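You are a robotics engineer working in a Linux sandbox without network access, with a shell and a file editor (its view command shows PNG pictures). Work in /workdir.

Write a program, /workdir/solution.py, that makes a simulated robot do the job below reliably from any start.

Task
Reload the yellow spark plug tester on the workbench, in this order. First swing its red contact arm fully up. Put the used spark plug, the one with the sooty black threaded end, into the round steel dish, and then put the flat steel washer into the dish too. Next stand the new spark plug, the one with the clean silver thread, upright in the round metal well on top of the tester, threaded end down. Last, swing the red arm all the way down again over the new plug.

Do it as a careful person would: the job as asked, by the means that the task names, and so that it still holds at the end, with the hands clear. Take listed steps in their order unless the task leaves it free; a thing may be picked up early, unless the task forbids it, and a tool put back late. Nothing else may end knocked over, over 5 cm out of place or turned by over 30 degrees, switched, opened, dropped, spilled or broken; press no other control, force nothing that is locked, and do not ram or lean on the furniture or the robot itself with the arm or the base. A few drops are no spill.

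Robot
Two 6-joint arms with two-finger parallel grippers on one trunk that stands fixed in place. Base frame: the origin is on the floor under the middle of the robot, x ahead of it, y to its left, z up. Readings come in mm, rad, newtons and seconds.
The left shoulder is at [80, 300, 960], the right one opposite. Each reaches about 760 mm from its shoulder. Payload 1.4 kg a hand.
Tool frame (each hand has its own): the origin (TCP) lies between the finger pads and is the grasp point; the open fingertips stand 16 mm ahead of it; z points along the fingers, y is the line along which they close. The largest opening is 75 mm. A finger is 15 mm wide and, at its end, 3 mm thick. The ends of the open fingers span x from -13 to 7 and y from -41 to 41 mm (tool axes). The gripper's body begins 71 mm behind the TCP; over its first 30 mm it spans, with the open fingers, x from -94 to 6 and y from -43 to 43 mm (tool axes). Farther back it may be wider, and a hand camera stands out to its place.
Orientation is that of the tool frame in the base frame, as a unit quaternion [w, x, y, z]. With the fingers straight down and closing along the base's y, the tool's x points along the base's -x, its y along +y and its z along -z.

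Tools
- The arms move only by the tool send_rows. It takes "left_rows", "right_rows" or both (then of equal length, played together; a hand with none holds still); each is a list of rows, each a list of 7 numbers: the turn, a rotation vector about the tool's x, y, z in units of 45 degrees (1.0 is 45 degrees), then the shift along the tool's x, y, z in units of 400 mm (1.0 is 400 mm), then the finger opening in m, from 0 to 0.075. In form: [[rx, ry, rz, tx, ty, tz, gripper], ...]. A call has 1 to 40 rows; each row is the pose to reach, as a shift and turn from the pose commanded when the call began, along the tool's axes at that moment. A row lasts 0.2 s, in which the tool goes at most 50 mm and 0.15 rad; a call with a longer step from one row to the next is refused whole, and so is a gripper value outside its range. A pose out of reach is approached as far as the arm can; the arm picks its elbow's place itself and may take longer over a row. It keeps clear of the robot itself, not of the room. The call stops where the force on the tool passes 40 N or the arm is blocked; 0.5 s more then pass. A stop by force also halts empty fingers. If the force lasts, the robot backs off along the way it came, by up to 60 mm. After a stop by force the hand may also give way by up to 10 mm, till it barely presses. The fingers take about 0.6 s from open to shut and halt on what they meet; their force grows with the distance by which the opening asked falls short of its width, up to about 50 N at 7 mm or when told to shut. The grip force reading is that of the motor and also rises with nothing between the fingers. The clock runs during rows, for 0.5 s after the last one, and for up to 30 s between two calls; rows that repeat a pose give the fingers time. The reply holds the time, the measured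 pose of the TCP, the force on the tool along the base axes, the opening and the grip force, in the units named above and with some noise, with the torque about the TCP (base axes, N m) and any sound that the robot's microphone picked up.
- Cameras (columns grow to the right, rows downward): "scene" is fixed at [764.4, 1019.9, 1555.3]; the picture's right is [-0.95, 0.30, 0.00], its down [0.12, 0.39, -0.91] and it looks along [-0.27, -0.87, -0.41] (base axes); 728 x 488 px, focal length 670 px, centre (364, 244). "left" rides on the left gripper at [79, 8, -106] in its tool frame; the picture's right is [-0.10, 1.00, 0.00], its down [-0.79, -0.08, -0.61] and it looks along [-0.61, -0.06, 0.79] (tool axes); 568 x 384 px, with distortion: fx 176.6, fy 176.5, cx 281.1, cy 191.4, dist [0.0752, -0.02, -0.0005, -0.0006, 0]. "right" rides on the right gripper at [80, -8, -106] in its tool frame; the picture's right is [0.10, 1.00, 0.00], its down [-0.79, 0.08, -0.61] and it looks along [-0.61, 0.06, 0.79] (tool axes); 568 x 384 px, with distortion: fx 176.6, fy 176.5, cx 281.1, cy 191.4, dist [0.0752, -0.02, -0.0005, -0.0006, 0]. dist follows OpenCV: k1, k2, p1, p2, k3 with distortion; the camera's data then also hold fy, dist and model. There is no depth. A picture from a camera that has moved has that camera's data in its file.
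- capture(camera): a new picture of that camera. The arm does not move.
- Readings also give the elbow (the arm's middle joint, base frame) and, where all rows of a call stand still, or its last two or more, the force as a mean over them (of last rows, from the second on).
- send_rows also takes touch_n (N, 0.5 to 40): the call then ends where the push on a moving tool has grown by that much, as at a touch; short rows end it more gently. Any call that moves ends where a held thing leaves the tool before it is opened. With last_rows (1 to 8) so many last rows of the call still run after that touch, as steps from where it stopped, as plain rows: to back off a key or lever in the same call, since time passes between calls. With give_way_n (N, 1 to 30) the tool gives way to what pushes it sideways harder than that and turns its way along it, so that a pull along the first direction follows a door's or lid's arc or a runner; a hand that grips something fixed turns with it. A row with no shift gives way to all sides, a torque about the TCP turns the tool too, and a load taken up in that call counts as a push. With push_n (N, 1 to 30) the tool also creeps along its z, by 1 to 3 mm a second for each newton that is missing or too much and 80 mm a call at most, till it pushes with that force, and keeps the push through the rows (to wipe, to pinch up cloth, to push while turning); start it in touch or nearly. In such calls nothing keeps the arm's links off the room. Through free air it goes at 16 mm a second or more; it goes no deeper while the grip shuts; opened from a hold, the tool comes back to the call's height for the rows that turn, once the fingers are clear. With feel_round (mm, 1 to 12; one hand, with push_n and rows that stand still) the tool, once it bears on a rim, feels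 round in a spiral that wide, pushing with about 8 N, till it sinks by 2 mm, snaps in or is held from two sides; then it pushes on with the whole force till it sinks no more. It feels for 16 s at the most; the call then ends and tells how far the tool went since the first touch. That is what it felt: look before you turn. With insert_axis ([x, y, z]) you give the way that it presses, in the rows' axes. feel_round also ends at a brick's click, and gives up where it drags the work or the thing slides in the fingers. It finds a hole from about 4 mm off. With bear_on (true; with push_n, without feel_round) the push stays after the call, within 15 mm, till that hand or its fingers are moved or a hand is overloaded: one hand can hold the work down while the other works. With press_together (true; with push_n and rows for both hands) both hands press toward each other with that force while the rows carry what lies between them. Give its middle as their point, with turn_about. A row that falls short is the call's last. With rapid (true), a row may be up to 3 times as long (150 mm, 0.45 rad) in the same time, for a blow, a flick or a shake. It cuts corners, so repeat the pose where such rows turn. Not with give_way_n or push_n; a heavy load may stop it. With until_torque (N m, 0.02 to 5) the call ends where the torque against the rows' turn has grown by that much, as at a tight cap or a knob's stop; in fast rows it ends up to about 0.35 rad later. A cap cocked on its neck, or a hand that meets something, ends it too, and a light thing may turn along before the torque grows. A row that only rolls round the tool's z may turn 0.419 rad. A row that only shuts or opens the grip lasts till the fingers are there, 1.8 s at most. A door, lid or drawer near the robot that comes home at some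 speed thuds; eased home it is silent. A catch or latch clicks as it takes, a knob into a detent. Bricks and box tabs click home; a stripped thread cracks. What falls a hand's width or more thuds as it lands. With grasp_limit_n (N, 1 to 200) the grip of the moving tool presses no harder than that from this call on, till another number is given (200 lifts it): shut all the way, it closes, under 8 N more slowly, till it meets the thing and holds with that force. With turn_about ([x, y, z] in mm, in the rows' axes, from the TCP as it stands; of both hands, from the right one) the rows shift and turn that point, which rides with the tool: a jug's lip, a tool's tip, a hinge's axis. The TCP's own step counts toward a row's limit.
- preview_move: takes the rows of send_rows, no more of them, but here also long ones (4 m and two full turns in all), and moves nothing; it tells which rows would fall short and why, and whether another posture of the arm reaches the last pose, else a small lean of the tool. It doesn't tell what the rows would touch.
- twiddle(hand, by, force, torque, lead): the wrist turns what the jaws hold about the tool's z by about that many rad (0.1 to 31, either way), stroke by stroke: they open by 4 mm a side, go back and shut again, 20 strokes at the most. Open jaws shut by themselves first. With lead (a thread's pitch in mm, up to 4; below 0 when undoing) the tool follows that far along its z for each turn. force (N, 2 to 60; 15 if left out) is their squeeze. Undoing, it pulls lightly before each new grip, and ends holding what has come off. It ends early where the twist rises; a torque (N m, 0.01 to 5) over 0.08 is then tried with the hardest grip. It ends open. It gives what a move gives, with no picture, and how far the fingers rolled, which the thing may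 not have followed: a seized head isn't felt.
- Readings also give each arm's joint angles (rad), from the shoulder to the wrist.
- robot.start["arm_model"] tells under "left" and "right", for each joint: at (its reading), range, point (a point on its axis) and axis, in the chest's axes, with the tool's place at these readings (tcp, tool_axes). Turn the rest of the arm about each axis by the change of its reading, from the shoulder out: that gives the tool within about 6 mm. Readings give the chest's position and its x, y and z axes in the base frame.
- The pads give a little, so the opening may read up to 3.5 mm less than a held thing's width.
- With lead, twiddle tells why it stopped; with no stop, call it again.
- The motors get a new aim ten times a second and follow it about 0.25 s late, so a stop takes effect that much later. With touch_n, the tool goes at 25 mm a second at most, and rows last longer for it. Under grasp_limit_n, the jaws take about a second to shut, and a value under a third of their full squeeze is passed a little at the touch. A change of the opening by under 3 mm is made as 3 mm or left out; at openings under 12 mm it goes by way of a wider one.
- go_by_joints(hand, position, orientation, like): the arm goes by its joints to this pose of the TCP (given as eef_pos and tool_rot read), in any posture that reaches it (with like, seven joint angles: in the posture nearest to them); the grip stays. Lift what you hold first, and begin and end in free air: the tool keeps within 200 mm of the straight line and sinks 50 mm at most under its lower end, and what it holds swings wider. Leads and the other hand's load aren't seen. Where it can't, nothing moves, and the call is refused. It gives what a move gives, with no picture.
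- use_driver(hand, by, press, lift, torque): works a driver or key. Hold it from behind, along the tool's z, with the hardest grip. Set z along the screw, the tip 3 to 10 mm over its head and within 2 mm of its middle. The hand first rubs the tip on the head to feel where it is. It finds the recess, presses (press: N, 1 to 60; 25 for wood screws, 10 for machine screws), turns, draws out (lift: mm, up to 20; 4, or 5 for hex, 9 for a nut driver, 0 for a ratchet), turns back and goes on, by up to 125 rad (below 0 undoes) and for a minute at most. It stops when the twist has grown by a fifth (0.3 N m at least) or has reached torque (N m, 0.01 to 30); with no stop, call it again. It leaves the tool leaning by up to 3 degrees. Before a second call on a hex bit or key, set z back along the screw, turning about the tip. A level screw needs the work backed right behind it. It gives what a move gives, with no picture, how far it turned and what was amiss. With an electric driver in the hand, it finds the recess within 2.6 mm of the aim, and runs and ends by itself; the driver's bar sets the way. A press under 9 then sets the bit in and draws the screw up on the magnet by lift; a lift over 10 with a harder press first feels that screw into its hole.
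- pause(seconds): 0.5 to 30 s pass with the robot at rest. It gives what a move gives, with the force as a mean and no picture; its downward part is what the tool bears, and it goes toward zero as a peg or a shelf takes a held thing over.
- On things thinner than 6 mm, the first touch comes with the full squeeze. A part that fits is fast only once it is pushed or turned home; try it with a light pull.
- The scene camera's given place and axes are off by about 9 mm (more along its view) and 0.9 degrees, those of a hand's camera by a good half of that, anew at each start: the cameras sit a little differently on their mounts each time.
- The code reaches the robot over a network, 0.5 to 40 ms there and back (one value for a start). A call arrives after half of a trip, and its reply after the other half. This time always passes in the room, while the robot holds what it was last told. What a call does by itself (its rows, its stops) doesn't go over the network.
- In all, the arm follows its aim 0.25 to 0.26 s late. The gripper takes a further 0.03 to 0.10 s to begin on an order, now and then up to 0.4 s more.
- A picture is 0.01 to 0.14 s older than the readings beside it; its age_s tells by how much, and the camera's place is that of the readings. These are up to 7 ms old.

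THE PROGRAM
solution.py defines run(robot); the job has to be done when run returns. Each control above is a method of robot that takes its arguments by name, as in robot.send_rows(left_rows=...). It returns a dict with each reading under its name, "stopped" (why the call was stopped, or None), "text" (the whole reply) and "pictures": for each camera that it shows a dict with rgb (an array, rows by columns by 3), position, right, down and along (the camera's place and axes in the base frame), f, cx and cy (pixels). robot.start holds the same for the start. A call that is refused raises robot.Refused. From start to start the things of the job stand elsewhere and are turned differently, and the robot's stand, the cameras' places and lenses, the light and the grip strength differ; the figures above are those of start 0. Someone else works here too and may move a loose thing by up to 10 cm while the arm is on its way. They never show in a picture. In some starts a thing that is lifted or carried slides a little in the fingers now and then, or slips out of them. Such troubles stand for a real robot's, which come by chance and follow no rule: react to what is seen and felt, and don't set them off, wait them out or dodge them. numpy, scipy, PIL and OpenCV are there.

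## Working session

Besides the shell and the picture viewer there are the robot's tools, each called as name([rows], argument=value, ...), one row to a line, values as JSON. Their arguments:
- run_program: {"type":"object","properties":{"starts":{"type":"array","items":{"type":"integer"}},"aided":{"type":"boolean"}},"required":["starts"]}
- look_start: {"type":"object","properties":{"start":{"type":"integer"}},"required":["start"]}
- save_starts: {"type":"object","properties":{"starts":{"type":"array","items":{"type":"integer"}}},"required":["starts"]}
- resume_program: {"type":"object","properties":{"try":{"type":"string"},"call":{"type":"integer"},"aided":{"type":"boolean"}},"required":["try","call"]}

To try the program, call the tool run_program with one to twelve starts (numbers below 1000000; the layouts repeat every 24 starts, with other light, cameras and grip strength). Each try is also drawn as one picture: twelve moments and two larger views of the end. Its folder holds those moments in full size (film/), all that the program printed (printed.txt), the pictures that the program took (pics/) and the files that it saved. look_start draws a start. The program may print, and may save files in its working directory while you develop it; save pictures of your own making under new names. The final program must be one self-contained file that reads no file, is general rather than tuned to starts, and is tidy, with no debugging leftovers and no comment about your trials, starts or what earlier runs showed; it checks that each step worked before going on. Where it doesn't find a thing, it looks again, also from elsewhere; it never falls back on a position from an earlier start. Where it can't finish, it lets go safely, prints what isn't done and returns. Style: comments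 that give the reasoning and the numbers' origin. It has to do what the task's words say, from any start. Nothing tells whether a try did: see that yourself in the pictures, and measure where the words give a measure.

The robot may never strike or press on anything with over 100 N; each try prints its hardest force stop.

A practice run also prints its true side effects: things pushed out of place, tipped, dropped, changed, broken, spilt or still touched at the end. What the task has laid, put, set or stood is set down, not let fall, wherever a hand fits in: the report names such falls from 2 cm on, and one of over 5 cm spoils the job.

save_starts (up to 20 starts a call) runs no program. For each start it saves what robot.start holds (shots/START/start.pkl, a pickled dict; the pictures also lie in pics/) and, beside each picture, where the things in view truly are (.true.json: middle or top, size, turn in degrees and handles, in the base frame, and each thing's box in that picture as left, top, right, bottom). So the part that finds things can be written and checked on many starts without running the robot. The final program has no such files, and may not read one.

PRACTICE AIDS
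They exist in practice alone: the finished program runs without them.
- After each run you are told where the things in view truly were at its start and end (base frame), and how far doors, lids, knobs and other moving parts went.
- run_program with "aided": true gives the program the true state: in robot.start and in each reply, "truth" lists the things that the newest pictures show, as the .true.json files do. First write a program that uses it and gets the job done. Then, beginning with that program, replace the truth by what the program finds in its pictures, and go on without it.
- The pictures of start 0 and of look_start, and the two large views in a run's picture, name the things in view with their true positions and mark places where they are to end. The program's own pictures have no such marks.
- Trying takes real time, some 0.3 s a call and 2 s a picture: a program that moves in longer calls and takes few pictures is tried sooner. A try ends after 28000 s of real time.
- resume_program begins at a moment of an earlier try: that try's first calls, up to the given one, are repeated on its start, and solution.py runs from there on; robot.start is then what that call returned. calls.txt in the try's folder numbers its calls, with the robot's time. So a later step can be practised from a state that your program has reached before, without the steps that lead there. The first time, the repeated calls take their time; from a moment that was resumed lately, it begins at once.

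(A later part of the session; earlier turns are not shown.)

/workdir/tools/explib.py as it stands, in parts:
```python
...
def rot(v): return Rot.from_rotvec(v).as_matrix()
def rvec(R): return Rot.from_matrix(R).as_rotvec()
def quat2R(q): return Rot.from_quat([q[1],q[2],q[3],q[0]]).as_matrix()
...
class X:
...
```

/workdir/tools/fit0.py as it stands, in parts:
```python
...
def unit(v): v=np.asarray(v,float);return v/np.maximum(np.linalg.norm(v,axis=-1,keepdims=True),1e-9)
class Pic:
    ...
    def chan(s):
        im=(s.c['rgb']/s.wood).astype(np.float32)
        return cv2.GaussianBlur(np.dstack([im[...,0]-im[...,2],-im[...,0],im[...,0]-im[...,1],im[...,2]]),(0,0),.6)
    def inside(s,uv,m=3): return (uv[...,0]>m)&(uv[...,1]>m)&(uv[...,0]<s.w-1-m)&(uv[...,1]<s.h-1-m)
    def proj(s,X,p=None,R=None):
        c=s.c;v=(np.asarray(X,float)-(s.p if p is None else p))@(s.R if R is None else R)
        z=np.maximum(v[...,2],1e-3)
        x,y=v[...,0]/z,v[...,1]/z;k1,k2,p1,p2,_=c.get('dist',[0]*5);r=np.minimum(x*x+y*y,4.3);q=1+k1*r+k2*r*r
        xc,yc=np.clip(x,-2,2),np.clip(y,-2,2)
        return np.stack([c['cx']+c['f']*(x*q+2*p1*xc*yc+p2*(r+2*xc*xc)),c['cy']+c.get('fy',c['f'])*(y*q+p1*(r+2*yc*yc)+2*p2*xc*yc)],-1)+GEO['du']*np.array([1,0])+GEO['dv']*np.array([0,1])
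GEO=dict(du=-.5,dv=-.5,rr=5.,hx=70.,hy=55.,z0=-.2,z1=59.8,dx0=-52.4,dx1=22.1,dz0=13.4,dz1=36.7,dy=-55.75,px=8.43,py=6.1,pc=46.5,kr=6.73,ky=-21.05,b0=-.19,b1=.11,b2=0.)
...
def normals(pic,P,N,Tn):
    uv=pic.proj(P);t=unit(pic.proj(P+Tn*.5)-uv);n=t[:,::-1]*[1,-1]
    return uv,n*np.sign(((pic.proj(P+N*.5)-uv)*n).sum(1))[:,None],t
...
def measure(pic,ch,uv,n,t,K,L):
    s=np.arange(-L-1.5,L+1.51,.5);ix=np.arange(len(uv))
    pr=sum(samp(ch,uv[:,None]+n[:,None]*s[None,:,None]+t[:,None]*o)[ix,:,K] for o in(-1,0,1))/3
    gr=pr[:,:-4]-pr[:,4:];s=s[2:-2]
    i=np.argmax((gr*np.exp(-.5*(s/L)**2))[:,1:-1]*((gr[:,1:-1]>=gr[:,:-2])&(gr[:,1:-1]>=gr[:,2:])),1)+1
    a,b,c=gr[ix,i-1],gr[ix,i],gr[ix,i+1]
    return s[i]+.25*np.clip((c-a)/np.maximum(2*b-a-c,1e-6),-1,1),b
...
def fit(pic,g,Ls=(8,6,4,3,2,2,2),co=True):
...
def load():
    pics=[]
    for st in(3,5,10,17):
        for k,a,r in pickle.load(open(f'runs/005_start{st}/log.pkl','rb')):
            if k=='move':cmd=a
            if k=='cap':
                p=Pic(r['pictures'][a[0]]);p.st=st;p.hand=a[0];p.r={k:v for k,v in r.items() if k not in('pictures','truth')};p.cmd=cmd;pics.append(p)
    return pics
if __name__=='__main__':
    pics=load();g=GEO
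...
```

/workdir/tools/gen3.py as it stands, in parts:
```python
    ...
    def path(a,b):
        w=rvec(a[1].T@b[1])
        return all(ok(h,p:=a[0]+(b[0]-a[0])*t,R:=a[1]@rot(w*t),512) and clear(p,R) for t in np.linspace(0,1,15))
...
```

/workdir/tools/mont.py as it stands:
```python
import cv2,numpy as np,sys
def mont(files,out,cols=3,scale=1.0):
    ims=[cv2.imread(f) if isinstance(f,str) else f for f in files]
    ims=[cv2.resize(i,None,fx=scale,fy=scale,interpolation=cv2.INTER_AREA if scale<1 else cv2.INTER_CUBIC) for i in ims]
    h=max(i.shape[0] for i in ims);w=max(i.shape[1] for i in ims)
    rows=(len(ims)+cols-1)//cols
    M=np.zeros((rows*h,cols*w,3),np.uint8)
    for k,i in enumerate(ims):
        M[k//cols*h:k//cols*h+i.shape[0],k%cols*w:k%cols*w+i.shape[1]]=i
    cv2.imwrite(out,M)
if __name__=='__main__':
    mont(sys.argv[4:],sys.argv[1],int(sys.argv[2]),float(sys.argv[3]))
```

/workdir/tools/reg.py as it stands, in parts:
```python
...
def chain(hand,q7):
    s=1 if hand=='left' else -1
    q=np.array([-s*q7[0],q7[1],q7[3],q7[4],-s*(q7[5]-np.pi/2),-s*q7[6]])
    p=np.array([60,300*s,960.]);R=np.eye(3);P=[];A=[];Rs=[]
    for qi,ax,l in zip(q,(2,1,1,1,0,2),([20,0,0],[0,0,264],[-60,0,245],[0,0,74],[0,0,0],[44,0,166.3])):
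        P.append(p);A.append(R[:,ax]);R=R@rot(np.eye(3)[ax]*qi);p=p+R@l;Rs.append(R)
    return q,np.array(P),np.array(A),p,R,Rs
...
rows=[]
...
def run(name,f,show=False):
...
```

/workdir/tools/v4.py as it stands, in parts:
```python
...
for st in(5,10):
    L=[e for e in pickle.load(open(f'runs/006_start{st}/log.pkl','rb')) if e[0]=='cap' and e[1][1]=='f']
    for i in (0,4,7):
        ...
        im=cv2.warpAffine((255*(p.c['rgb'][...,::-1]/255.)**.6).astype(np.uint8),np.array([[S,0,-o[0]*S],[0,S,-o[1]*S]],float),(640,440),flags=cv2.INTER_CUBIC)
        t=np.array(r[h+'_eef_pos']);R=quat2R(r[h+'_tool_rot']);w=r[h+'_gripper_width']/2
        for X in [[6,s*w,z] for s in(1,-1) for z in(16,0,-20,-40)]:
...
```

View /workdir/view/a.png

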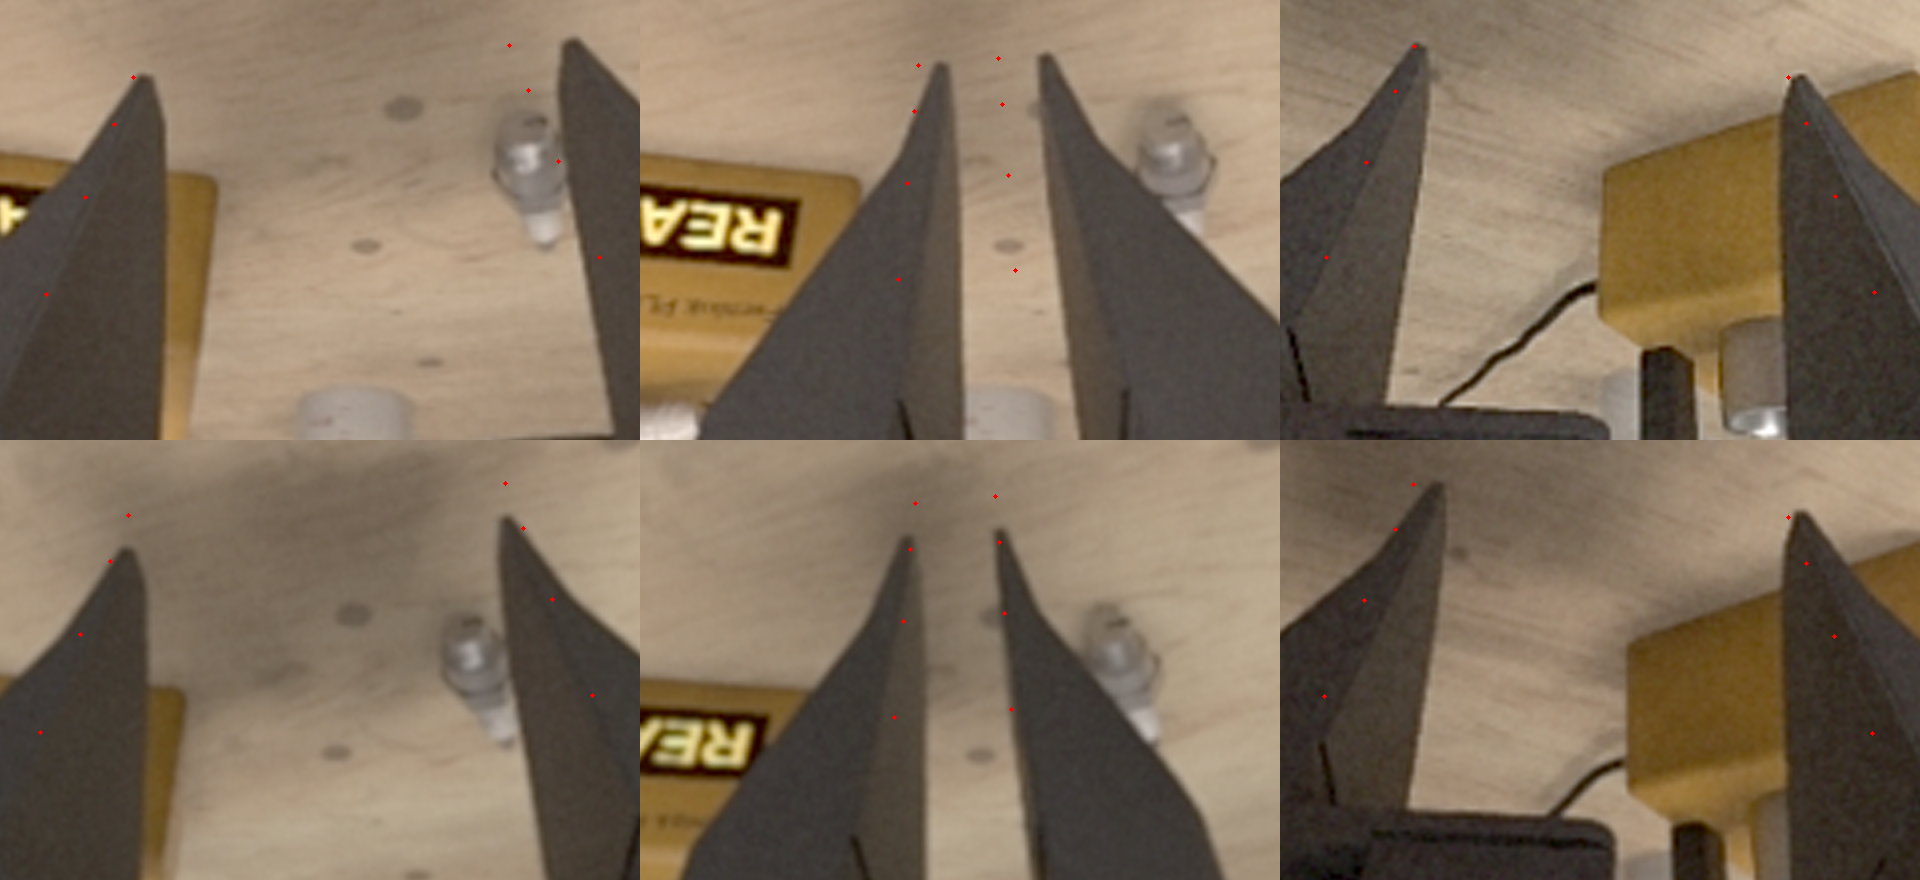

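```bash
cd /workdir; cat > tools/fing.py <<'E'
import sys;sys.path.insert(0,'tools')
from fit0 import *
from scipy.optimize import least_squares
ZA=np.array([14,7,0,-7,-12,-18,-26,-34,-40.]);ZB=np.array([14,4,-6,-16,-26.])
sh=np.r_[[2.3,3.5,5,6.5,8,11,16,20,23.],6,0,[-3,-12,-22,-32,-42.],0,.04,15.5]
def fmodel(sh,w):
    tA=sh[:9];xa=sh[9]+sh[10]*(16-ZA);xb=sh[11:16];yb=sh[16]+sh[17]*(16-ZB);P=[];N=[];Tn=[];K=[]
    for s in(1,-1):
        for k,(C,n) in enumerate(((np.c_[xa,s*(w/2+tA),ZA],[0,s,0]),(np.c_[xb,s*(w/2+yb),ZB],[0,-s,0]))):
            for a,b in zip(C[:-1],C[1:]):
                for f in(.17,.5,.83):P.append(a+(b-a)*f);N.append(n);Tn.append(unit(b-a));K.append(k)
        for _ in range(3):P.append([sh[9],s*(w/2+1),sh[18]]);N.append([.7,0,.7]);Tn.append([0,1,0]);K.append(2)
    return np.array(P),np.array(N,float),np.array(Tn,float),np.array(K)
prior={(5,'left'):[-6.3,-6.5,4],(5,'right'):[.5,-1.8,-6.3],(10,'left'):[6.9,1.9,.5],(10,'right'):[5,-3.9,-8]}
if __name__=='__main__':
  keys=list(prior);M=np.array([prior[k]+[0,0,0,0] for k in keys],float);pics=[]
  for st in(5,10):
    for k,a,r in pickle.load(open(f'runs/006_start{st}/log.pkl','rb')):
        if k=='cap':
            h=a[0];p=Pic(r['pictures'][h]);t=np.array(r[h+'_eef_pos']);R=quat2R(r[h+'_tool_rot']);p.t,p.Rt=t,R;p.F=r[h+'_force']
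            p.m,p.Rm=R.T@(p.p-t),R.T@p.R;p.wd=r[h+'_gripper_width'];p.k=keys.index((st,h));p.tag=a[1];pics.append(p)
        elif k=='move':cmd=a
        if k=='cap':p.cmd=cmd
  for k in range(4):
    pk=[p for p in pics if p.k==k];m=np.mean([p.m for p in pk],0);Rm=Rot.from_matrix([p.Rm for p in pk]).mean().as_matrix();print(m,np.degrees(rvec(Rm)))
    for p in pk:p.m,p.Rm=m,Rm
  F=[p for p in pics if p.tag=='f' and p.wd>5]
  for p in F:p.ch=p.chan()
  for it,L in enumerate((6,5,4,3,2,2,2)):
    obs=[]
    for p in F:
        p.p=p.m+M[p.k,:3];p.R=rot(M[p.k,3:6]/100)@p.Rm
        P,N,Tn,K=fmodel(sh,p.wd);uv,n,t=normals(p,P,N,Tn);r,st=measure(p,p.ch,uv,n,t,np.ones(len(P),int),L)
        obs.append((uv+n*r[:,None],n,np.clip((st-.1)/.1,0,1)*((K!=1)|(p.wd>25))))
    def res(x):
        s=x[:19];m=x[19:].reshape(4,7);o=[]
        for p,(u,n,w) in zip(F,obs):
            o.append((((p.proj(fmodel(s,p.wd)[0],p.m+m[p.k,:3],rot(m[p.k,3:6]/100)@p.Rm)-u)*n).sum(1)+m[p.k,6])*w)
        return np.concatenate(o+[(m[:,:3]-[prior[k] for k in keys]).ravel()*.1,m[:,3:6].ravel()*.4,m[:,6]*1.5,[s[16]*.0,(s[9]-6)*3,(s[18]-15.5)*3]])
    S=least_squares(res,np.r_[sh,M.ravel()],loss='soft_l1',f_scale=.15*L,max_nfev=6);sh=S.x[:19];M=S.x[19:].reshape(4,7)
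    print(np.median(abs(S.fun)))
  print(sh,sh[[10,17]]*100);print(M)
  for p in pics:
    if p.tag!='t':continue
    p.p,p.R=p.p0.copy(),p.R0.copy();fit(p,GEO)
    R=p.R@(rot(M[p.k,3:6]/100)@p.Rm).T;t=p.p-R@(p.m+M[p.k,:3])
    tips=t+np.array([[6,0,16],[-2,0,16]])@R.T
    print(p.k,'cmd',p.cmd[1][2],'read',p.t,'true-read',t-p.t,'tipz',tips[:,2],'z',R[:,2],'F',p.F,round(p.q,2))
E
time python3 tools/fing.py
```

```text
[  78.83    8.26 -105.53] [-28.39 -31.32  91.86]
[  79.69   -7.59 -105.82] [-30.65 -27.71  81.22]
[  78.86    8.33 -105.49] [-28.57 -31.37  91.73]
[  79.65   -7.7  -105.68] [-30.64 -27.82  80.99]
0.27823088589727146
0.2190853015668242
0.06266517462470558
0.05305025205912112
0.0515421354641727
0.0515286215370942
0.05006207815386464
[  3.01   4.24   5.49   6.67   7.71  10.18  13.51  16.81  19.32   6.     0.    -4.25 -16.68 -25.78 -33.88 -42.38  -0.32   0.05  15.5 ] [0.45 4.9 ]
[[-5.69 -6.58  8.77  0.54 -0.07 -0.   -0.01]
 [ 1.27 -3.8  -3.03 -1.25 -0.21 -0.34  0.12]
 [ 6.65  2.   -0.51  0.41  0.47  0.29 -0.06]
 [ 3.67 -3.29 -9.28 -0.1   0.08  1.04  0.06]]
0 cmd 950.0 read [511.5 170.6 947.2] true-read [-3.24 -1.92  5.18] tipz [935.41 939.06] z [ 0.44 -0.13 -0.89] F [10.0, -3.4, 2.5] 0.65
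0 cmd 938.0 read [509.5 170.5 935. ] true-read [-3.31 -1.34  4.73] tipz [922.76 926.39] z [ 0.43 -0.13 -0.89] F [4.2, -1.4, 1.1] 0.56
0 cmd 932.0 read [509.6 170.6 929.9] true-read [-3.14 -1.46  4.74] tipz [917.67 921.32] z [ 0.44 -0.14 -0.89] F [5.1, -1.3, 1.3] 0.58
0 cmd 926.0 read [509.4 170.4 924.8] true-read [-3.35 -1.09  4.43] tipz [912.27 915.95] z [ 0.44 -0.14 -0.89] F [2.9, -2.1, 0.4] 0.56
0 cmd 920.0 read [509.5 170.6 919.7] true-read [ 1.03 -2.03 10.13] tipz [912.77 915.96] z [ 0.38 -0.11 -0.92] F [3.0, -1.3, 0.8] 0.33
0 cmd 914.0 read [509.2 170.5 915.1] true-read [-3.37 -1.17  4.45] tipz [902.61 906.36] z [ 0.45 -0.14 -0.88] F [1.7, -0.5, 0.6] 0.58
0 cmd 908.0 read [509.8 170.2 912.8] true-read [-3.41 -0.95  4.36] tipz [900.23 903.99] z [ 0.45 -0.14 -0.88] F [2.3, -0.7, 3.1] 0.59
0 cmd 902.0 read [509.7 169.9 912.6] true-read [-3.36 -0.61  4.7 ] tipz [900.37 904.15] z [ 0.45 -0.14 -0.88] F [4.3, -2.0, 7.1] 0.59
0 cmd 896.0 read [509.6 169.8 912.3] true-read [-3.26 -0.56  4.54] tipz [899.94 903.78] z [ 0.46 -0.15 -0.88] F [2.8, -1.1, 8.7] 0.59
0 cmd 950.0 read [511.4 168.9 955.5] true-read [ 0.01 -1.54  2.41] tipz [940.94 942.86] z [ 0.23 -0.08 -0.97] F [9.5, -2.7, 2.7] 0.66
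0 cmd 938.0 read [508.8 170.8 929.9] true-read [-2.89 -1.68  1.72] tipz [914.74 916.35] z [ 0.19 -0.07 -0.98] F [-6.0, 0.3, -2.7] 0.52
0 cmd 932.0 read [509.7 170.4 927.2] true-read [-2.4  -1.64  1.67] tipz [911.97 913.64] z [ 0.2  -0.07 -0.98] F [8.0, -3.0, 1.6] 0.54
0 cmd 926.0 read [510.2 170.2 923. ] true-read [-1.91 -1.68  1.55] tipz [907.64 909.35] z [ 0.2  -0.07 -0.98] F [5.6, -2.7, 2.1] 0.55
0 cmd 920.0 read [509.7 170.4 916.2] true-read [-1.05 -2.03  1.03] tipz [900.34 901.98] z [ 0.19 -0.08 -0.98] F [7.7, -1.9, 1.9] 0.55
0 cmd 914.0 read [509.6 170.4 915.9] true-read [-1.36 -1.88  1.5 ] tipz [900.5  902.19] z [ 0.2  -0.08 -0.98] F [6.1, -2.5, 3.5] 0.53
0 cmd 908.0 read [509.4 170.4 915.3] true-read [-1.92 -1.68  2.13] tipz [900.5 902.3] z [ 0.21 -0.08 -0.97] F [5.9, -2.0, 5.8] 0.52
0 cmd 902.0 read [509.3 170.4 915. ] true-read [-2.23 -1.67  2.61] tipz [900.66 902.52] z [ 0.22 -0.08 -0.97] F [5.0, -2.0, 7.4] 0.51
0 cmd 896.0 read [509.1 170.4 914.8] true-read [-1.63 -1.68  2.67] tipz [900.51 902.41] z [ 0.22 -0.08 -0.97] F [6.1, -1.7, 8.4] 0.52
0 cmd 950.0 read [511.6 169.9 949.4] true-read [-5.   -0.26  6.54] tipz [940.76 946.67] z [ 0.71 -0.22 -0.67] F [5.7, -1.7, 1.2] 0.67
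0 cmd 938.0 read [510.8 169.6 941.6] true-read [-5.83  0.13  9.  ] tipz [935.38 941.28] z [ 0.71 -0.21 -0.67] F [1.5, 0.0, 2.3] 0.77
0 cmd 932.0 read [510.4 169.8 937.9] true-read [-4.82 -0.32 10.16] tipz [932.78 938.63] z [ 0.7  -0.21 -0.68] F [0.2, 0.0, 2.2] 0.72
0 cmd 926.0 read [510.7 169.6 932.2] true-read [-5.85  0.17  8.81] tipz [925.83 931.76] z [ 0.71 -0.21 -0.67] F [-1.0, -0.7, 2.6] 0.73
0 cmd 920.0 read [510.  169.7 926.5] true-read [-5.11  0.05  9.03] tipz [920.32 926.23] z [ 0.71 -0.21 -0.67] F [0.5, -0.3, 1.7] 0.75
0 cmd 914.0 read [510.6 169.7 920.6] true-read [-5.71 -0.02  8.78] tipz [914.2  920.13] z [ 0.71 -0.21 -0.67] F [0.1, 0.2, 1.3] 0.73
0 cmd 908.0 read [510.6 169.1 914.4] true-read [-5.47  0.69  8.7 ] tipz [907.92 913.85] z [ 0.71 -0.21 -0.67] F [1.4, 0.3, 2.6] 0.75
0 cmd 902.0 read [510.7 169.6 908.1] true-read [-5.09  0.25  8.69] tipz [901.61 907.53] z [ 0.71 -0.21 -0.67] F [1.3, 0.1, 1.8] 0.72
0 cmd 896.0 read [511.7 169.3 907.3] true-read [-5.62  0.22  9.07] tipz [901.22 907.17] z [ 0.71 -0.21 -0.67] F [-1.5, 0.7, 4.2] 0.7
0 cmd 950.0 read [509.9 171.  952.8] true-read [-16.02  10.96  19.92] tipz [956.85 957.95] z [ 0.33 -0.1  -0.94] F [-9.1, 3.3, -3.5] 0.21
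0 cmd 938.0 read [511.1 170.9 944.9] true-read [-17.58  14.6   33.33] tipz [962.23 963.11] z [ 0.27 -0.08 -0.96] F [0.6, -0.9, 1.3] 0.16
0 cmd 932.0 read [510.5 171.  938.9] true-read [-3.92  0.39  3.99] tipz [927.12 928.53] z [ 0.37 -0.13 -0.92] F [-1.0, 0.9, 1.0] 0.25
0 cmd 926.0 read [511.  171.  933.1] true-read [-20.94   4.42  21.68] tipz [938.97 939.96] z [ 0.33 -0.07 -0.94] F [-0.8, 0.3, 1.3] 0.19
0 cmd 920.0 read [510.9 170.6 926.7] true-read [-3.52  0.91  4.43] tipz [915.37 916.74] z [ 0.37 -0.13 -0.92] F [0.4, -0.3, 1.4] 0.26
0 cmd 914.0 read [511.4 170.1 920.8] true-read [-3.84  0.66  5.45] tipz [910.51 911.84] z [ 0.37 -0.13 -0.92] F [0.1, -0.2, 2.0] 0.27
0 cmd 908.0 read [511.2 170.2 915.1] true-read [-13.22  18.01  29.45] tipz [928.73 929.47] z [ 0.29 -0.07 -0.95] F [0.6, -0.3, 2.3] 0.16
0 cmd 902.0 read [511.1 170.3 913.8] true-read [-23.44   2.61  26.2 ] tipz [924.34 925.02] z [ 0.32 -0.03 -0.95] F [2.7, -1.6, 6.1] 0.18
0 cmd 896.0 read [511.3 170.9 913.5] true-read [-23.79   1.75  26.11] tipz [924.02 924.65] z [ 0.33 -0.03 -0.94] F [1.7, -2.7, 8.3] 0.17
2 cmd 950.0 read [511.4 169.1 950.1] true-read [-5.7   7.25 -5.34] tipz [927.67 930.42] z [ 0.33 -0.08 -0.94] F [3.2, -1.0, 2.4] 0.56
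2 cmd 938.0 read [509.1 170.  932.6] true-read [-3.21  6.59 -7.52] tipz [907.99 910.72] z [ 0.33 -0.09 -0.94] F [5.8, -2.3, 1.2] 0.52
2 cmd 932.0 read [509.5 169.6 928.4] true-read [-3.41  7.06 -7.38] tipz [903.93 906.68] z [ 0.33 -0.09 -0.94] F [4.3, -2.5, 0.9] 0.52
2 cmd 926.0 read [509.7 169.4 925.7] true-read [-2.76  6.88 -7.31] tipz [901.3  904.07] z [ 0.33 -0.09 -0.94] F [5.2, -1.3, 3.5] 0.52
2 cmd 920.0 read [509.7 169.3 925.3] true-read [-3.3   7.1  -6.96] tipz [901.25 904.07] z [ 0.34 -0.09 -0.94] F [6.6, -2.9, 5.2] 0.53
2 cmd 914.0 read [509.5 169.2 924.9] true-read [-2.76  7.23 -6.15] tipz [901.67 904.5 ] z [ 0.34 -0.09 -0.94] F [5.8, -2.1, 7.5] 0.51
2 cmd 908.0 read [509.4 169.4 924.6] true-read [-2.81  7.04 -6.15] tipz [901.36 904.27] z [ 0.35 -0.1  -0.93] F [3.6, -1.4, 9.0] 0.53
2 cmd 902.0 read [509.7 169.3 924.2] true-read [-3.95  7.61 -5.96] tipz [901.16 904.16] z [ 0.36 -0.1  -0.93] F [2.3, -1.1, 10.2] 0.5
2 cmd 896.0 read [509.6 169.2 923.8] true-read [-6.93  8.07 -8.43] tipz [898.32 901.67] z [ 0.4  -0.11 -0.91] F [2.8, -0.6, 12.3] 0.42
2 cmd 950.0 read [510.8 172.2 954.2] true-read [-9.6   5.98 -6.87] tipz [930.8  931.61] z [ 0.1  -0.03 -0.99] F [-10.7, 3.0, -4.3] 0.53
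2 cmd 938.0 read [509.6 171.4 934.6] true-read [-9.53  6.73 -5.77] tipz [912.42 913.03] z [ 0.07 -0.02 -1.  ] F [7.8, -2.9, 2.4] 0.48
2 cmd 932.0 read [508.7 171.1 925.6] true-read [-9.94  7.28 -4.64] tipz [904.56 905.16] z [ 0.07 -0.01 -1.  ] F [3.5, -1.1, 0.0] 0.44
2 cmd 926.0 read [509.5 170.7 922.6] true-read [-7.99  6.64 -4.67] tipz [901.52 902.12] z [ 0.07 -0.02 -1.  ] F [-0.1, 0.2, 0.4] 0.48
2 cmd 920.0 read [509.  170.6 922.3] true-read [-7.31  6.79 -4.46] tipz [901.41 902.06] z [ 0.08 -0.02 -1.  ] F [7.1, -1.7, 3.0] 0.49
2 cmd 914.0 read [507.9 170.4 921.6] true-read [-6.56  7.01 -3.67] tipz [901.45 902.18] z [ 0.09 -0.02 -1.  ] F [6.3, -1.8, 5.5] 0.48
2 cmd 908.0 read [507.4 170.6 921.1] true-read [-6.19  6.98 -3.13] tipz [901.46 902.24] z [ 0.09 -0.02 -1.  ] F [5.6, -1.8, 5.8] 0.49
2 cmd 902.0 read [506.9 171.  920.1] true-read [-5.89  6.53 -2.15] tipz [901.4  902.25] z [ 0.1  -0.03 -0.99] F [-1.8, 0.4, 7.3] 0.48
2 cmd 896.0 read [506.6 171.  919.7] true-read [-5.55  6.52 -1.78] tipz [901.36 902.24] z [ 0.11 -0.03 -0.99] F [4.5, -0.7, 10.7] 0.49
2 cmd 950.0 read [510.  169.7 946.7] true-read [ -3.43   7.57 -12.87] tipz [917.63 922.68] z [ 0.61 -0.15 -0.78] F [3.0, -1.2, -0.3] 0.7
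2 cmd 938.0 read [510.3 169.9 939.9] true-read [ -3.3    7.09 -12.96] tipz [910.86 916.04] z [ 0.63 -0.16 -0.76] F [1.1, -1.4, 1.4] 0.6
2 cmd 932.0 read [510.4 169.8 936.5] true-read [ -3.6    7.04 -12.02] tipz [908.44 913.65] z [ 0.63 -0.15 -0.76] F [3.1, -1.6, 1.8] 0.58
2 cmd 926.0 read [510.5 169.6 933. ] true-read [ -3.78   7.35 -12.91] tipz [904.08 909.32] z [ 0.64 -0.16 -0.75] F [-0.5, 0.7, 1.8] 0.61
2 cmd 920.0 read [510.7 169.9 929.9] true-read [ -3.78   7.12 -12.49] tipz [901.41 906.67] z [ 0.64 -0.16 -0.75] F [-1.4, 0.5, 6.1] 0.59
2 cmd 914.0 read [510.7 169.6 929.4] true-read [ -3.25   7.42 -11.73] tipz [901.66 906.91] z [ 0.64 -0.16 -0.75] F [-0.8, 0.9, 7.3] 0.58
2 cmd 908.0 read [510.5 169.6 929.1] true-read [ -3.6    7.45 -11.54] tipz [901.59 906.88] z [ 0.64 -0.16 -0.75] F [-2.8, 1.2, 10.8] 0.59
2 cmd 902.0 read [510.3 169.9 928.6] true-read [ -3.26   7.12 -11.2 ] tipz [901.49 906.83] z [ 0.65 -0.16 -0.74] F [-5.6, 1.1, 11.9] 0.58
2 cmd 896.0 read [510.  169.4 928. ] true-read [ -3.1    7.7  -10.93] tipz [901.21 906.6 ] z [ 0.65 -0.16 -0.74] F [-8.0, 2.3, 15.2] 0.59
2 cmd 950.0 read [509.9 170.1 953.7] true-read [-0.31  7.98 -9.31] tipz [928.43 929.24] z [ 0.27 -0.08 -0.96] F [-6.9, 3.1, -2.0] 0.33
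2 cmd 938.0 read [509.4 169.9 943.6] true-read [-0.75  9.19 -7.75] tipz [919.88 920.65] z [ 0.26 -0.08 -0.96] F [1.5, -0.2, 2.6] 0.32
2 cmd 932.0 read [509.5 169.6 938.8] true-read [-1.15  8.8  -8.62] tipz [914.22 915.02] z [ 0.27 -0.08 -0.96] F [-1.6, 1.0, 1.5] 0.29
2 cmd 926.0 read [509.9 169.6 933.9] true-read [ -4.05   5.91 -12.64] tipz [905.32 906.23] z [ 0.29 -0.09 -0.95] F [-0.1, -0.2, 2.4] 0.26
2 cmd 920.0 read [509.8 169.8 926.8] true-read [ -5.09   5.56 -13.39] tipz [897.45 898.4 ] z [ 0.29 -0.09 -0.95] F [-4.0, 1.6, 1.0] 0.23
2 cmd 914.0 read [510.8 169.3 925.2] true-read [ -6.23   4.41 -14.75] tipz [894.54 895.5 ] z [ 0.3  -0.09 -0.95] F [1.8, -1.2, 5.6] 0.22
2 cmd 908.0 read [510.9 170.1 924.7] true-read [ -5.92   3.86 -13.72] tipz [895.13 896.02] z [ 0.31 -0.08 -0.95] F [3.0, -2.9, 7.9] 0.22
2 cmd 902.0 read [510.9 170.3 924.2] true-read [ -5.81   3.77 -13.47] tipz [894.94 895.79] z [ 0.31 -0.07 -0.95] F [2.4, -2.9, 10.3] 0.22
2 cmd 896.0 read [510.8 170.2 923.9] true-read [ -5.4    4.08 -12.62] tipz [895.55 896.34] z [ 0.32 -0.07 -0.95] F [1.0, -2.1, 11.5] 0.22
real	0m29.905s
user	0m31.514s
sys	0m0.562s
```

```bash
cd /workdir; cat > tools/reg2.py <<'E'
import sys;sys.path.insert(0,'tools')
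from reg import *
from scipy.optimize import minimize
for r,Dd in zip(rows,D):
    q,P,A,t,Rt,Rs=chain(r['hand'],Dd[2][r['hand']+'_joint angles']);p0=Dd[4];J=r['J'];f={}
    for i in range(6):
        f[f'off{i}']=J[:,i:i+1]*g;f[f'lag{i}']=J[:,i:i+1]*g*np.tanh(r['lag'][i]/.002)
        f[f'ecc{i}']=J[:,i:i+1]*g*[np.sin(q[i]),np.cos(q[i])]
        f[f'ecc2_{i}']=J[:,i:i+1]*g*[np.sin(2*q[i]),np.cos(2*q[i])]
        if 0<i<5:f[f'sag{i}']=J[:,i:i+1]*g*r['tau'][i]
    f['sgn4']=J[:,4:5]*g*np.tanh(r['tau'][4]/.1)
    for i in range(5):
        f[f'len{i}']=np.r_[Rs[i],np.zeros((3,3))]
        f[f'tilt{i}']=np.c_[np.cross(Rs[i].T,p0-P[i+1]),Rs[i].T].T*g
    f['mt']=r['M'][:,:3];f['mr']=r['M'][:,3:]*g
    f['bt']=np.eye(6)[:,:3];f['br']=np.c_[np.cross(np.eye(3),p0-P[0]),np.eye(3)].T*g
    r['f']=f
names=list(rows[0]['f'])+[f'wn{i}' for i in range(6)]+['meas']
sets=[]
from scipy.linalg import block_diag,cho_factor,cho_solve
for st in(3,5,10,17):
    for hand in('left','right'):
        Rw=[r for r in rows if r['st']==st and r['hand']==hand]
        Ks=[(X:=np.vstack([r['f'][n] for r in Rw]))@X.T for n in rows[0]['f']]
        Ks+=[block_diag(*[np.outer(r['J'][:,i],r['J'][:,i])*g*g for r in Rw]) for i in range(6)]
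        Ks+=[block_diag(*[r['C']-np.diag([.18**2]*3+[.0009**2]*3) for r in Rw])]
        sets.append((np.array(Ks),np.concatenate([r['e'] for r in Rw]),Rw))
def nll(x):
    v=np.exp(2*x);F=0;G=np.zeros(len(x))
    for Ks,y,_ in sets:
        c=cho_factor(np.tensordot(v,Ks,1));a=cho_solve(c,y);Ki=cho_solve(c,np.eye(len(y)))
        F+=.5*y@a+np.log(np.diag(c[0])).sum();G+=v*np.tensordot(Ks,Ki-np.outer(a,a),2)
    return F,G
S=minimize(nll,np.zeros(len(names))-.7,jac=True,method='L-BFGS-B',bounds=[(-6,3)]*len(names))
print(S.fun,{n:round(float(np.exp(v)),2) for n,v in zip(names,S.x) if v>-4})
R=[]
for Ks,y,Rw in sets:
    Ki=np.linalg.inv(np.tensordot(np.exp(2*S.x),Ks,1));a=Ki@y
    for i,r in enumerate(Rw):
        s=slice(6*i,6*i+6);R.append(r['S']@np.linalg.solve(Ki[s,s],a[s]))
R=np.array(R);print('LOO',R[:,:3].std(0),np.degrees(R[:,3:].std(0)))
E
time python3 tools/reg2.py
cat > tools/ortho.py <<'E'
import sys;sys.path.insert(0,'tools')
from fit0 import *
pics=load()
for p,Dd in zip(pics,pickle.load(open('view/poses.pkl','rb'))):p.p,p.R=Dd[6],Dd[7]
def view(p,O,e1,e2,W,H,S=8):
    a,b=np.meshgrid((np.arange(W*S)/S-W/2),(H/2-np.arange(H*S)/S))
    u=p.proj(O+a[...,None]*e1+b[...,None]*e2).astype(np.float32)
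    im=cv2.remap((255*(p.c['rgb'][...,::-1]/255.)**.7).astype(np.uint8),u[...,0],u[...,1],cv2.INTER_CUBIC)
    for i in range(-(W//10)*5,W//2+1,5):
        for j in range(-(H//10)*5,H//2+1,5):cv2.circle(im,(int((i+W/2)*S),int((H/2-j)*S)),2 if i%10==0 and j%10==0 else 1,(0,0,255) if i==0 or j==0 else(0,255,0),-1)
    return im
if __name__=='__main__':
  O=np.array([571,40,970.5]);t=np.array([0,1.,0]);ims=[]
  for p in sorted([p for p in pics if p.st in(5,17) and p.inside(p.proj(O),30)],key=lambda p:np.linalg.norm(p.p-O)*(1+2*abs(unit(p.p-O)@t)))[:6:2]:
    v=unit(np.cross(p.p-O,t));print(p.p-O);ims.append(view(p,O,t,v,80,44))
  O=np.array([571.16,-15.31,985])
  for p in sorted([p for p in pics if p.st in(5,17) and p.inside(p.proj(O),30)],key=lambda p:np.linalg.norm(p.p-O)/max(.01,unit(p.p-O)[2]))[:6:2]:
    print(p.p-O);ims.append(view(p,O,np.array([1.,0,0]),t,80,44))
  for p in sorted([p for p in pics if p.st in(5,17) and p.inside(p.proj(O),30)],key=lambda p:np.linalg.norm(p.p-O)*(1+2*abs(unit(p.p-O)[2])))[:4:2]:
    print(p.p-O);ims.append(view(p,O,unit(np.cross(p.p-O,[0,0,1])),np.array([0,0,1.]),80,44))
  O=T+Rt@[35,10,134]
  for p in sorted([p for p in pics if p.st in(5,17) and p.inside(p.proj(O),40)],key=lambda p:np.linalg.norm(p.p-O)/abs(unit(p.p-O)@Rt[:,0])**3)[:1]:
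    print(Rt.T@(p.p-O));ims.append(view(p,O,Rt[:,1],np.array([0,0,1.]),80,44))
  mont(ims,'view/a.png',3)
E
python3 tools/ortho.py
```

```text
-3103.6198349491688 {'lag0': 0.15, 'off1': 0.36, 'lag1': 0.03, 'sag1': 0.06, 'ecc2': 0.12, 'sag2': 0.06, 'off3': 2.56, 'sag3': 0.2, 'off4': 1.07, 'lag4': 0.04, 'ecc4': 0.12, 'sag4': 0.34, 'off5': 1.91, 'lag5': 0.04, 'ecc5': 0.02, 'sgn4': 0.18, 'tilt0': 0.06, 'tilt2': 0.04, 'tilt3': 0.02, 'len4': 0.57, 'tilt4': 0.08, 'mt': 5.15, 'mr': 0.28, 'bt': 6.17, 'br': 0.68, 'wn0': 0.06, 'wn3': 0.02, 'meas': 1.35}
LOO [0.65 0.74 0.9 ] [0.17 0.24 0.2 ]
[-235.45    0.46  122.8 ]
[-243.    -7.9  128.6]
[-242.32    8.    160.94]
[-179.13  -16.57  160.57]
[-202.61  -14.25  159.32]
[-182.01  103.69  130.44]
[ -61.57 -238.72   21.83]
[-272.68    3.09  -16.21]
[237.52  66.04 -27.17]
real	0m45.916s
user	1m30.528s
sys	0m0.135s
```

View /workdir/view/a.png

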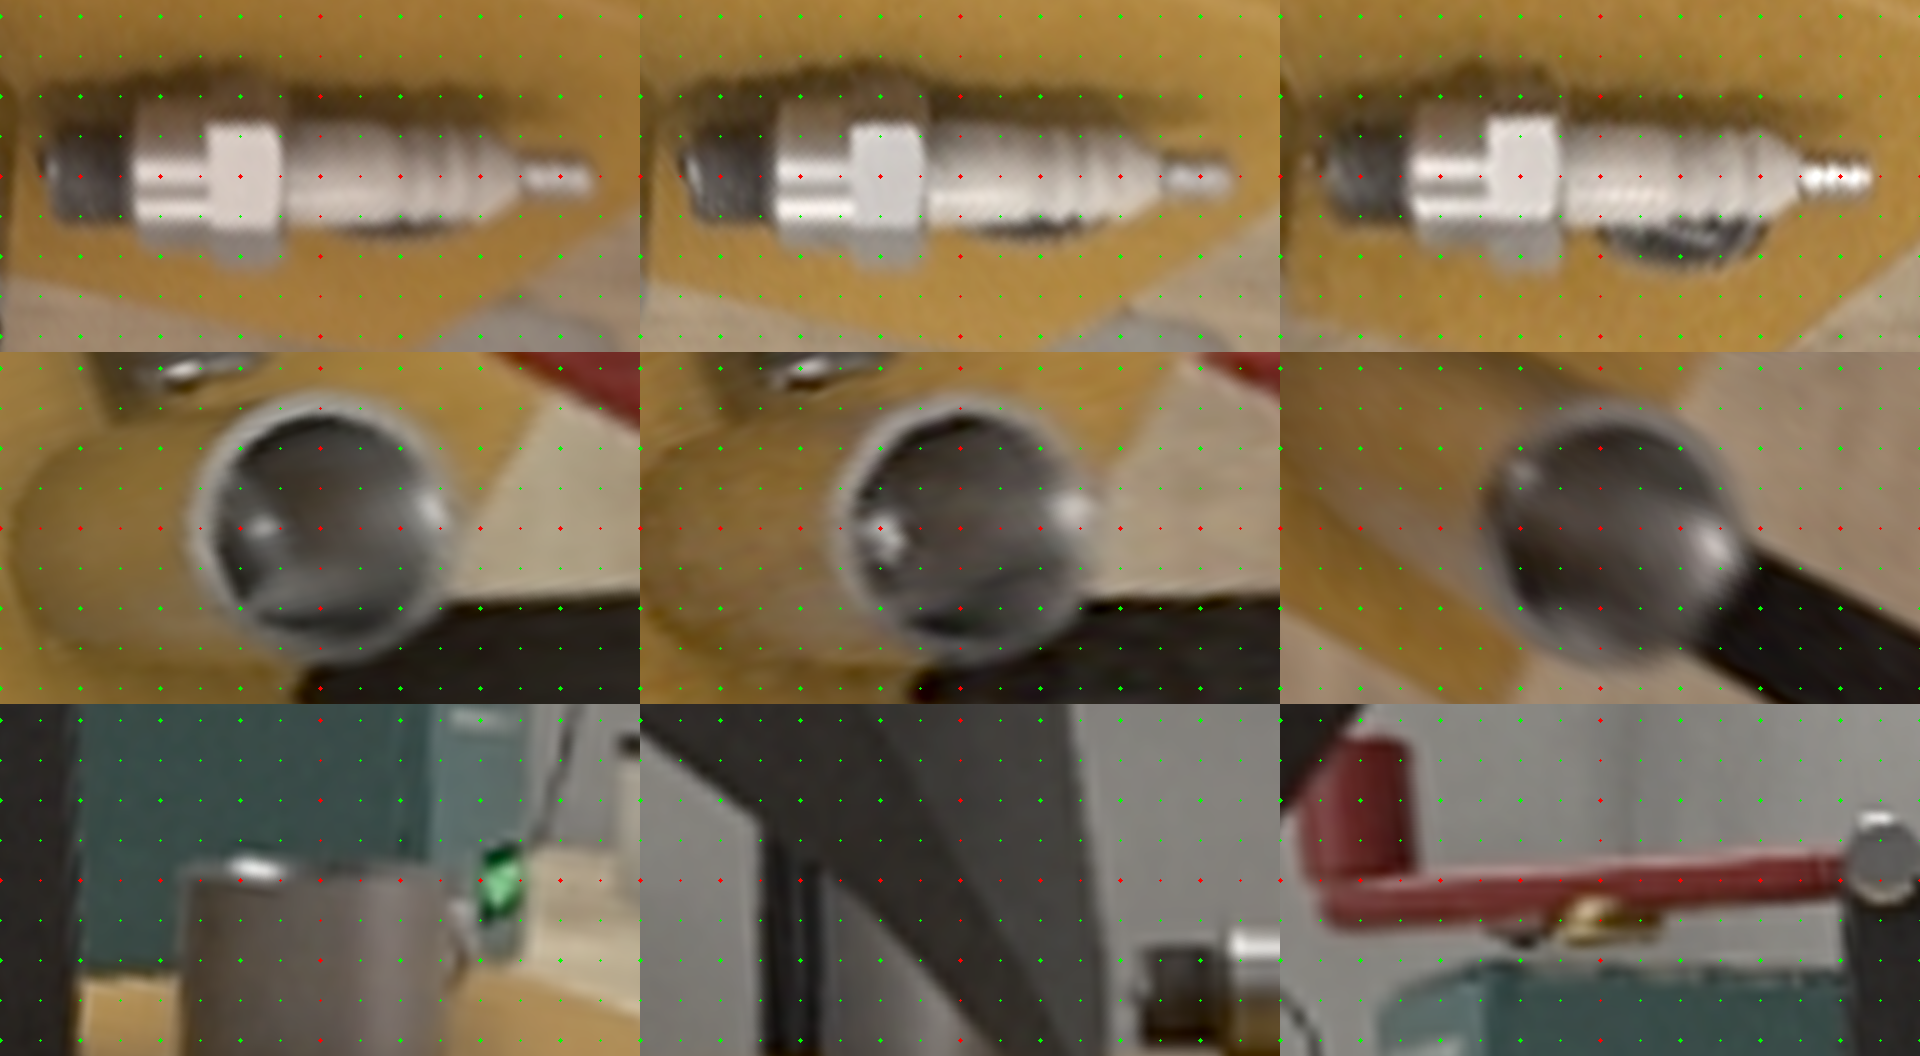

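```bash
cd /workdir; cat > tools/v5.py <<'E'
import sys;sys.path.insert(0,'tools')
from ortho import *
from reg import rows,g
ims=[]
xs,ys=np.meshgrid(np.arange(800,380,-1.25),np.arange(400,-400,-1.25),indexing='ij')
for st,sel in((3,'right'),(17,'left'),(10,'right')):
    ps=sorted([p for p in pics if p.st==st and p.hand==sel],key=lambda p:-p.p[2]-300*p.inside(p.proj(np.array([[600,200,900],[470,-200,900],[600,-300,900]]))).sum())
    for p in ps[:1]:
        print(p.p,p.wood,np.std([q.wood for q in ps],0))
        u=p.proj(np.dstack([xs,ys,xs*0+902])).astype(np.float32)
        im=cv2.remap(p.c['rgb'],u[...,0],u[...,1],cv2.INTER_CUBIC);n=im/p.wood+.02
        m=(n[...,2]-n[...,0])/(n[...,2]+n[...,0])
        ims+=[im[...,::-1],cv2.applyColorMap(np.clip(128+m*500,0,255).astype(np.uint8),cv2.COLORMAP_JET)]
    c=pickle.load(open(f'shots/{ {3:5,17:17,10:15}[st]}/start.pkl','rb'))['pictures']['scene'];p=Pic(c);fit(p,GEO);print(p.p,p.p0,p.q)
    u=p.proj(np.dstack([xs,ys,xs*0+980])).astype(np.float32);im=cv2.remap(p.c['rgb'][...,::-1].copy(),u[...,0],u[...,1],cv2.INTER_CUBIC)
    for x in range(400,801,50):
        for y in range(-400,401,50):cv2.circle(im,(int((400-y)/1.25),int((800-x)/1.25)),2,(0,0,255) if x==600 or y==0 else(0,255,0),-1)
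    ims.append(im)
mont(ims,'view/a.png',3)
import reg
reg.run('x',lambda r:np.c_[(r['J']*g)[:,3:]*3,r['M']*sc*3,r['B']*sc*4,(r['J']*r['tau']*g)[:,1:5],(r['J']*np.tanh(r['tau']/.1)*g)[:,4],r['J']*np.tanh(r['lag']/.002)*g],True)
E
python3 tools/v5.py
```

```text
[ 368.73 -101.85 1130.14] [169. 143. 111.] [17.36 15.56 13.04]
[ 378.43 -228.65 1929.89] [ 383.  -241.5 1934.8] 0.6874461549557757
[ 388.73  187.56 1062.21] [128. 106.  79.] [12.75 11.53  8.85]
[ 429.08   64.24 1956.03] [ 430.6   55.4 1960.1] 0.7446951442320529
[ 350.81 -105.7  1145.97] [151. 122.  91.] [14.33 12.73  9.75]
[ 331.06  263.   1893.49] [ 336.8  259.6 1897.8] 0.6972361950284406Traceback (most recent call last):
  File "/workdir/tools/v5.py", line 21, in <module>
    reg.run('x',lambda r:np.c_[(r['J']*g)[:,3:]*3,r['M']*sc*3,r['B']*sc*4,(r['J']*r['tau']*g)[:,1:5],(r['J']*np.tanh(r['tau']/.1)*g)[:,4],r['J']*np.tanh(r['lag']/.002)*g],True)
    ~~~~~~~^^^^^^^^^^^^^^^^^^^^^^^^^^^^^^^^^^^^^^^^^^^^^^^^^^^^^^^^^^^^^^^^^^^^^^^^^^^^^^^^^^^^^^^^^^^^^^^^^^^^^^^^^^^^^^^^^^^^^^^^^^^^^^^^^^^^^^^^^^^^^^^^^^^^^^^^^^^^^^^^^^^^^
  File "/workdir/tools/reg.py", line 37, in run
    X=[f(r) for r in Rw];L=[np.linalg.cholesky(np.linalg.inv(r['C'])).T for r in Rw]
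       ~^^^
  File "/workdir/tools/v5.py", line 21, in <lambda>
    reg.run('x',lambda r:np.c_[(r['J']*g)[:,3:]*3,r['M']*sc*3,r['B']*sc*4,(r['J']*r['tau']*g)[:,1:5],(r['J']*np.tanh(r['tau']/.1)*g)[:,4],r['J']*np.tanh(r['lag']/.002)*g],True)
                                                         ^^
NameError: name 'sc' is not defined. Did you mean: 'st'?
```

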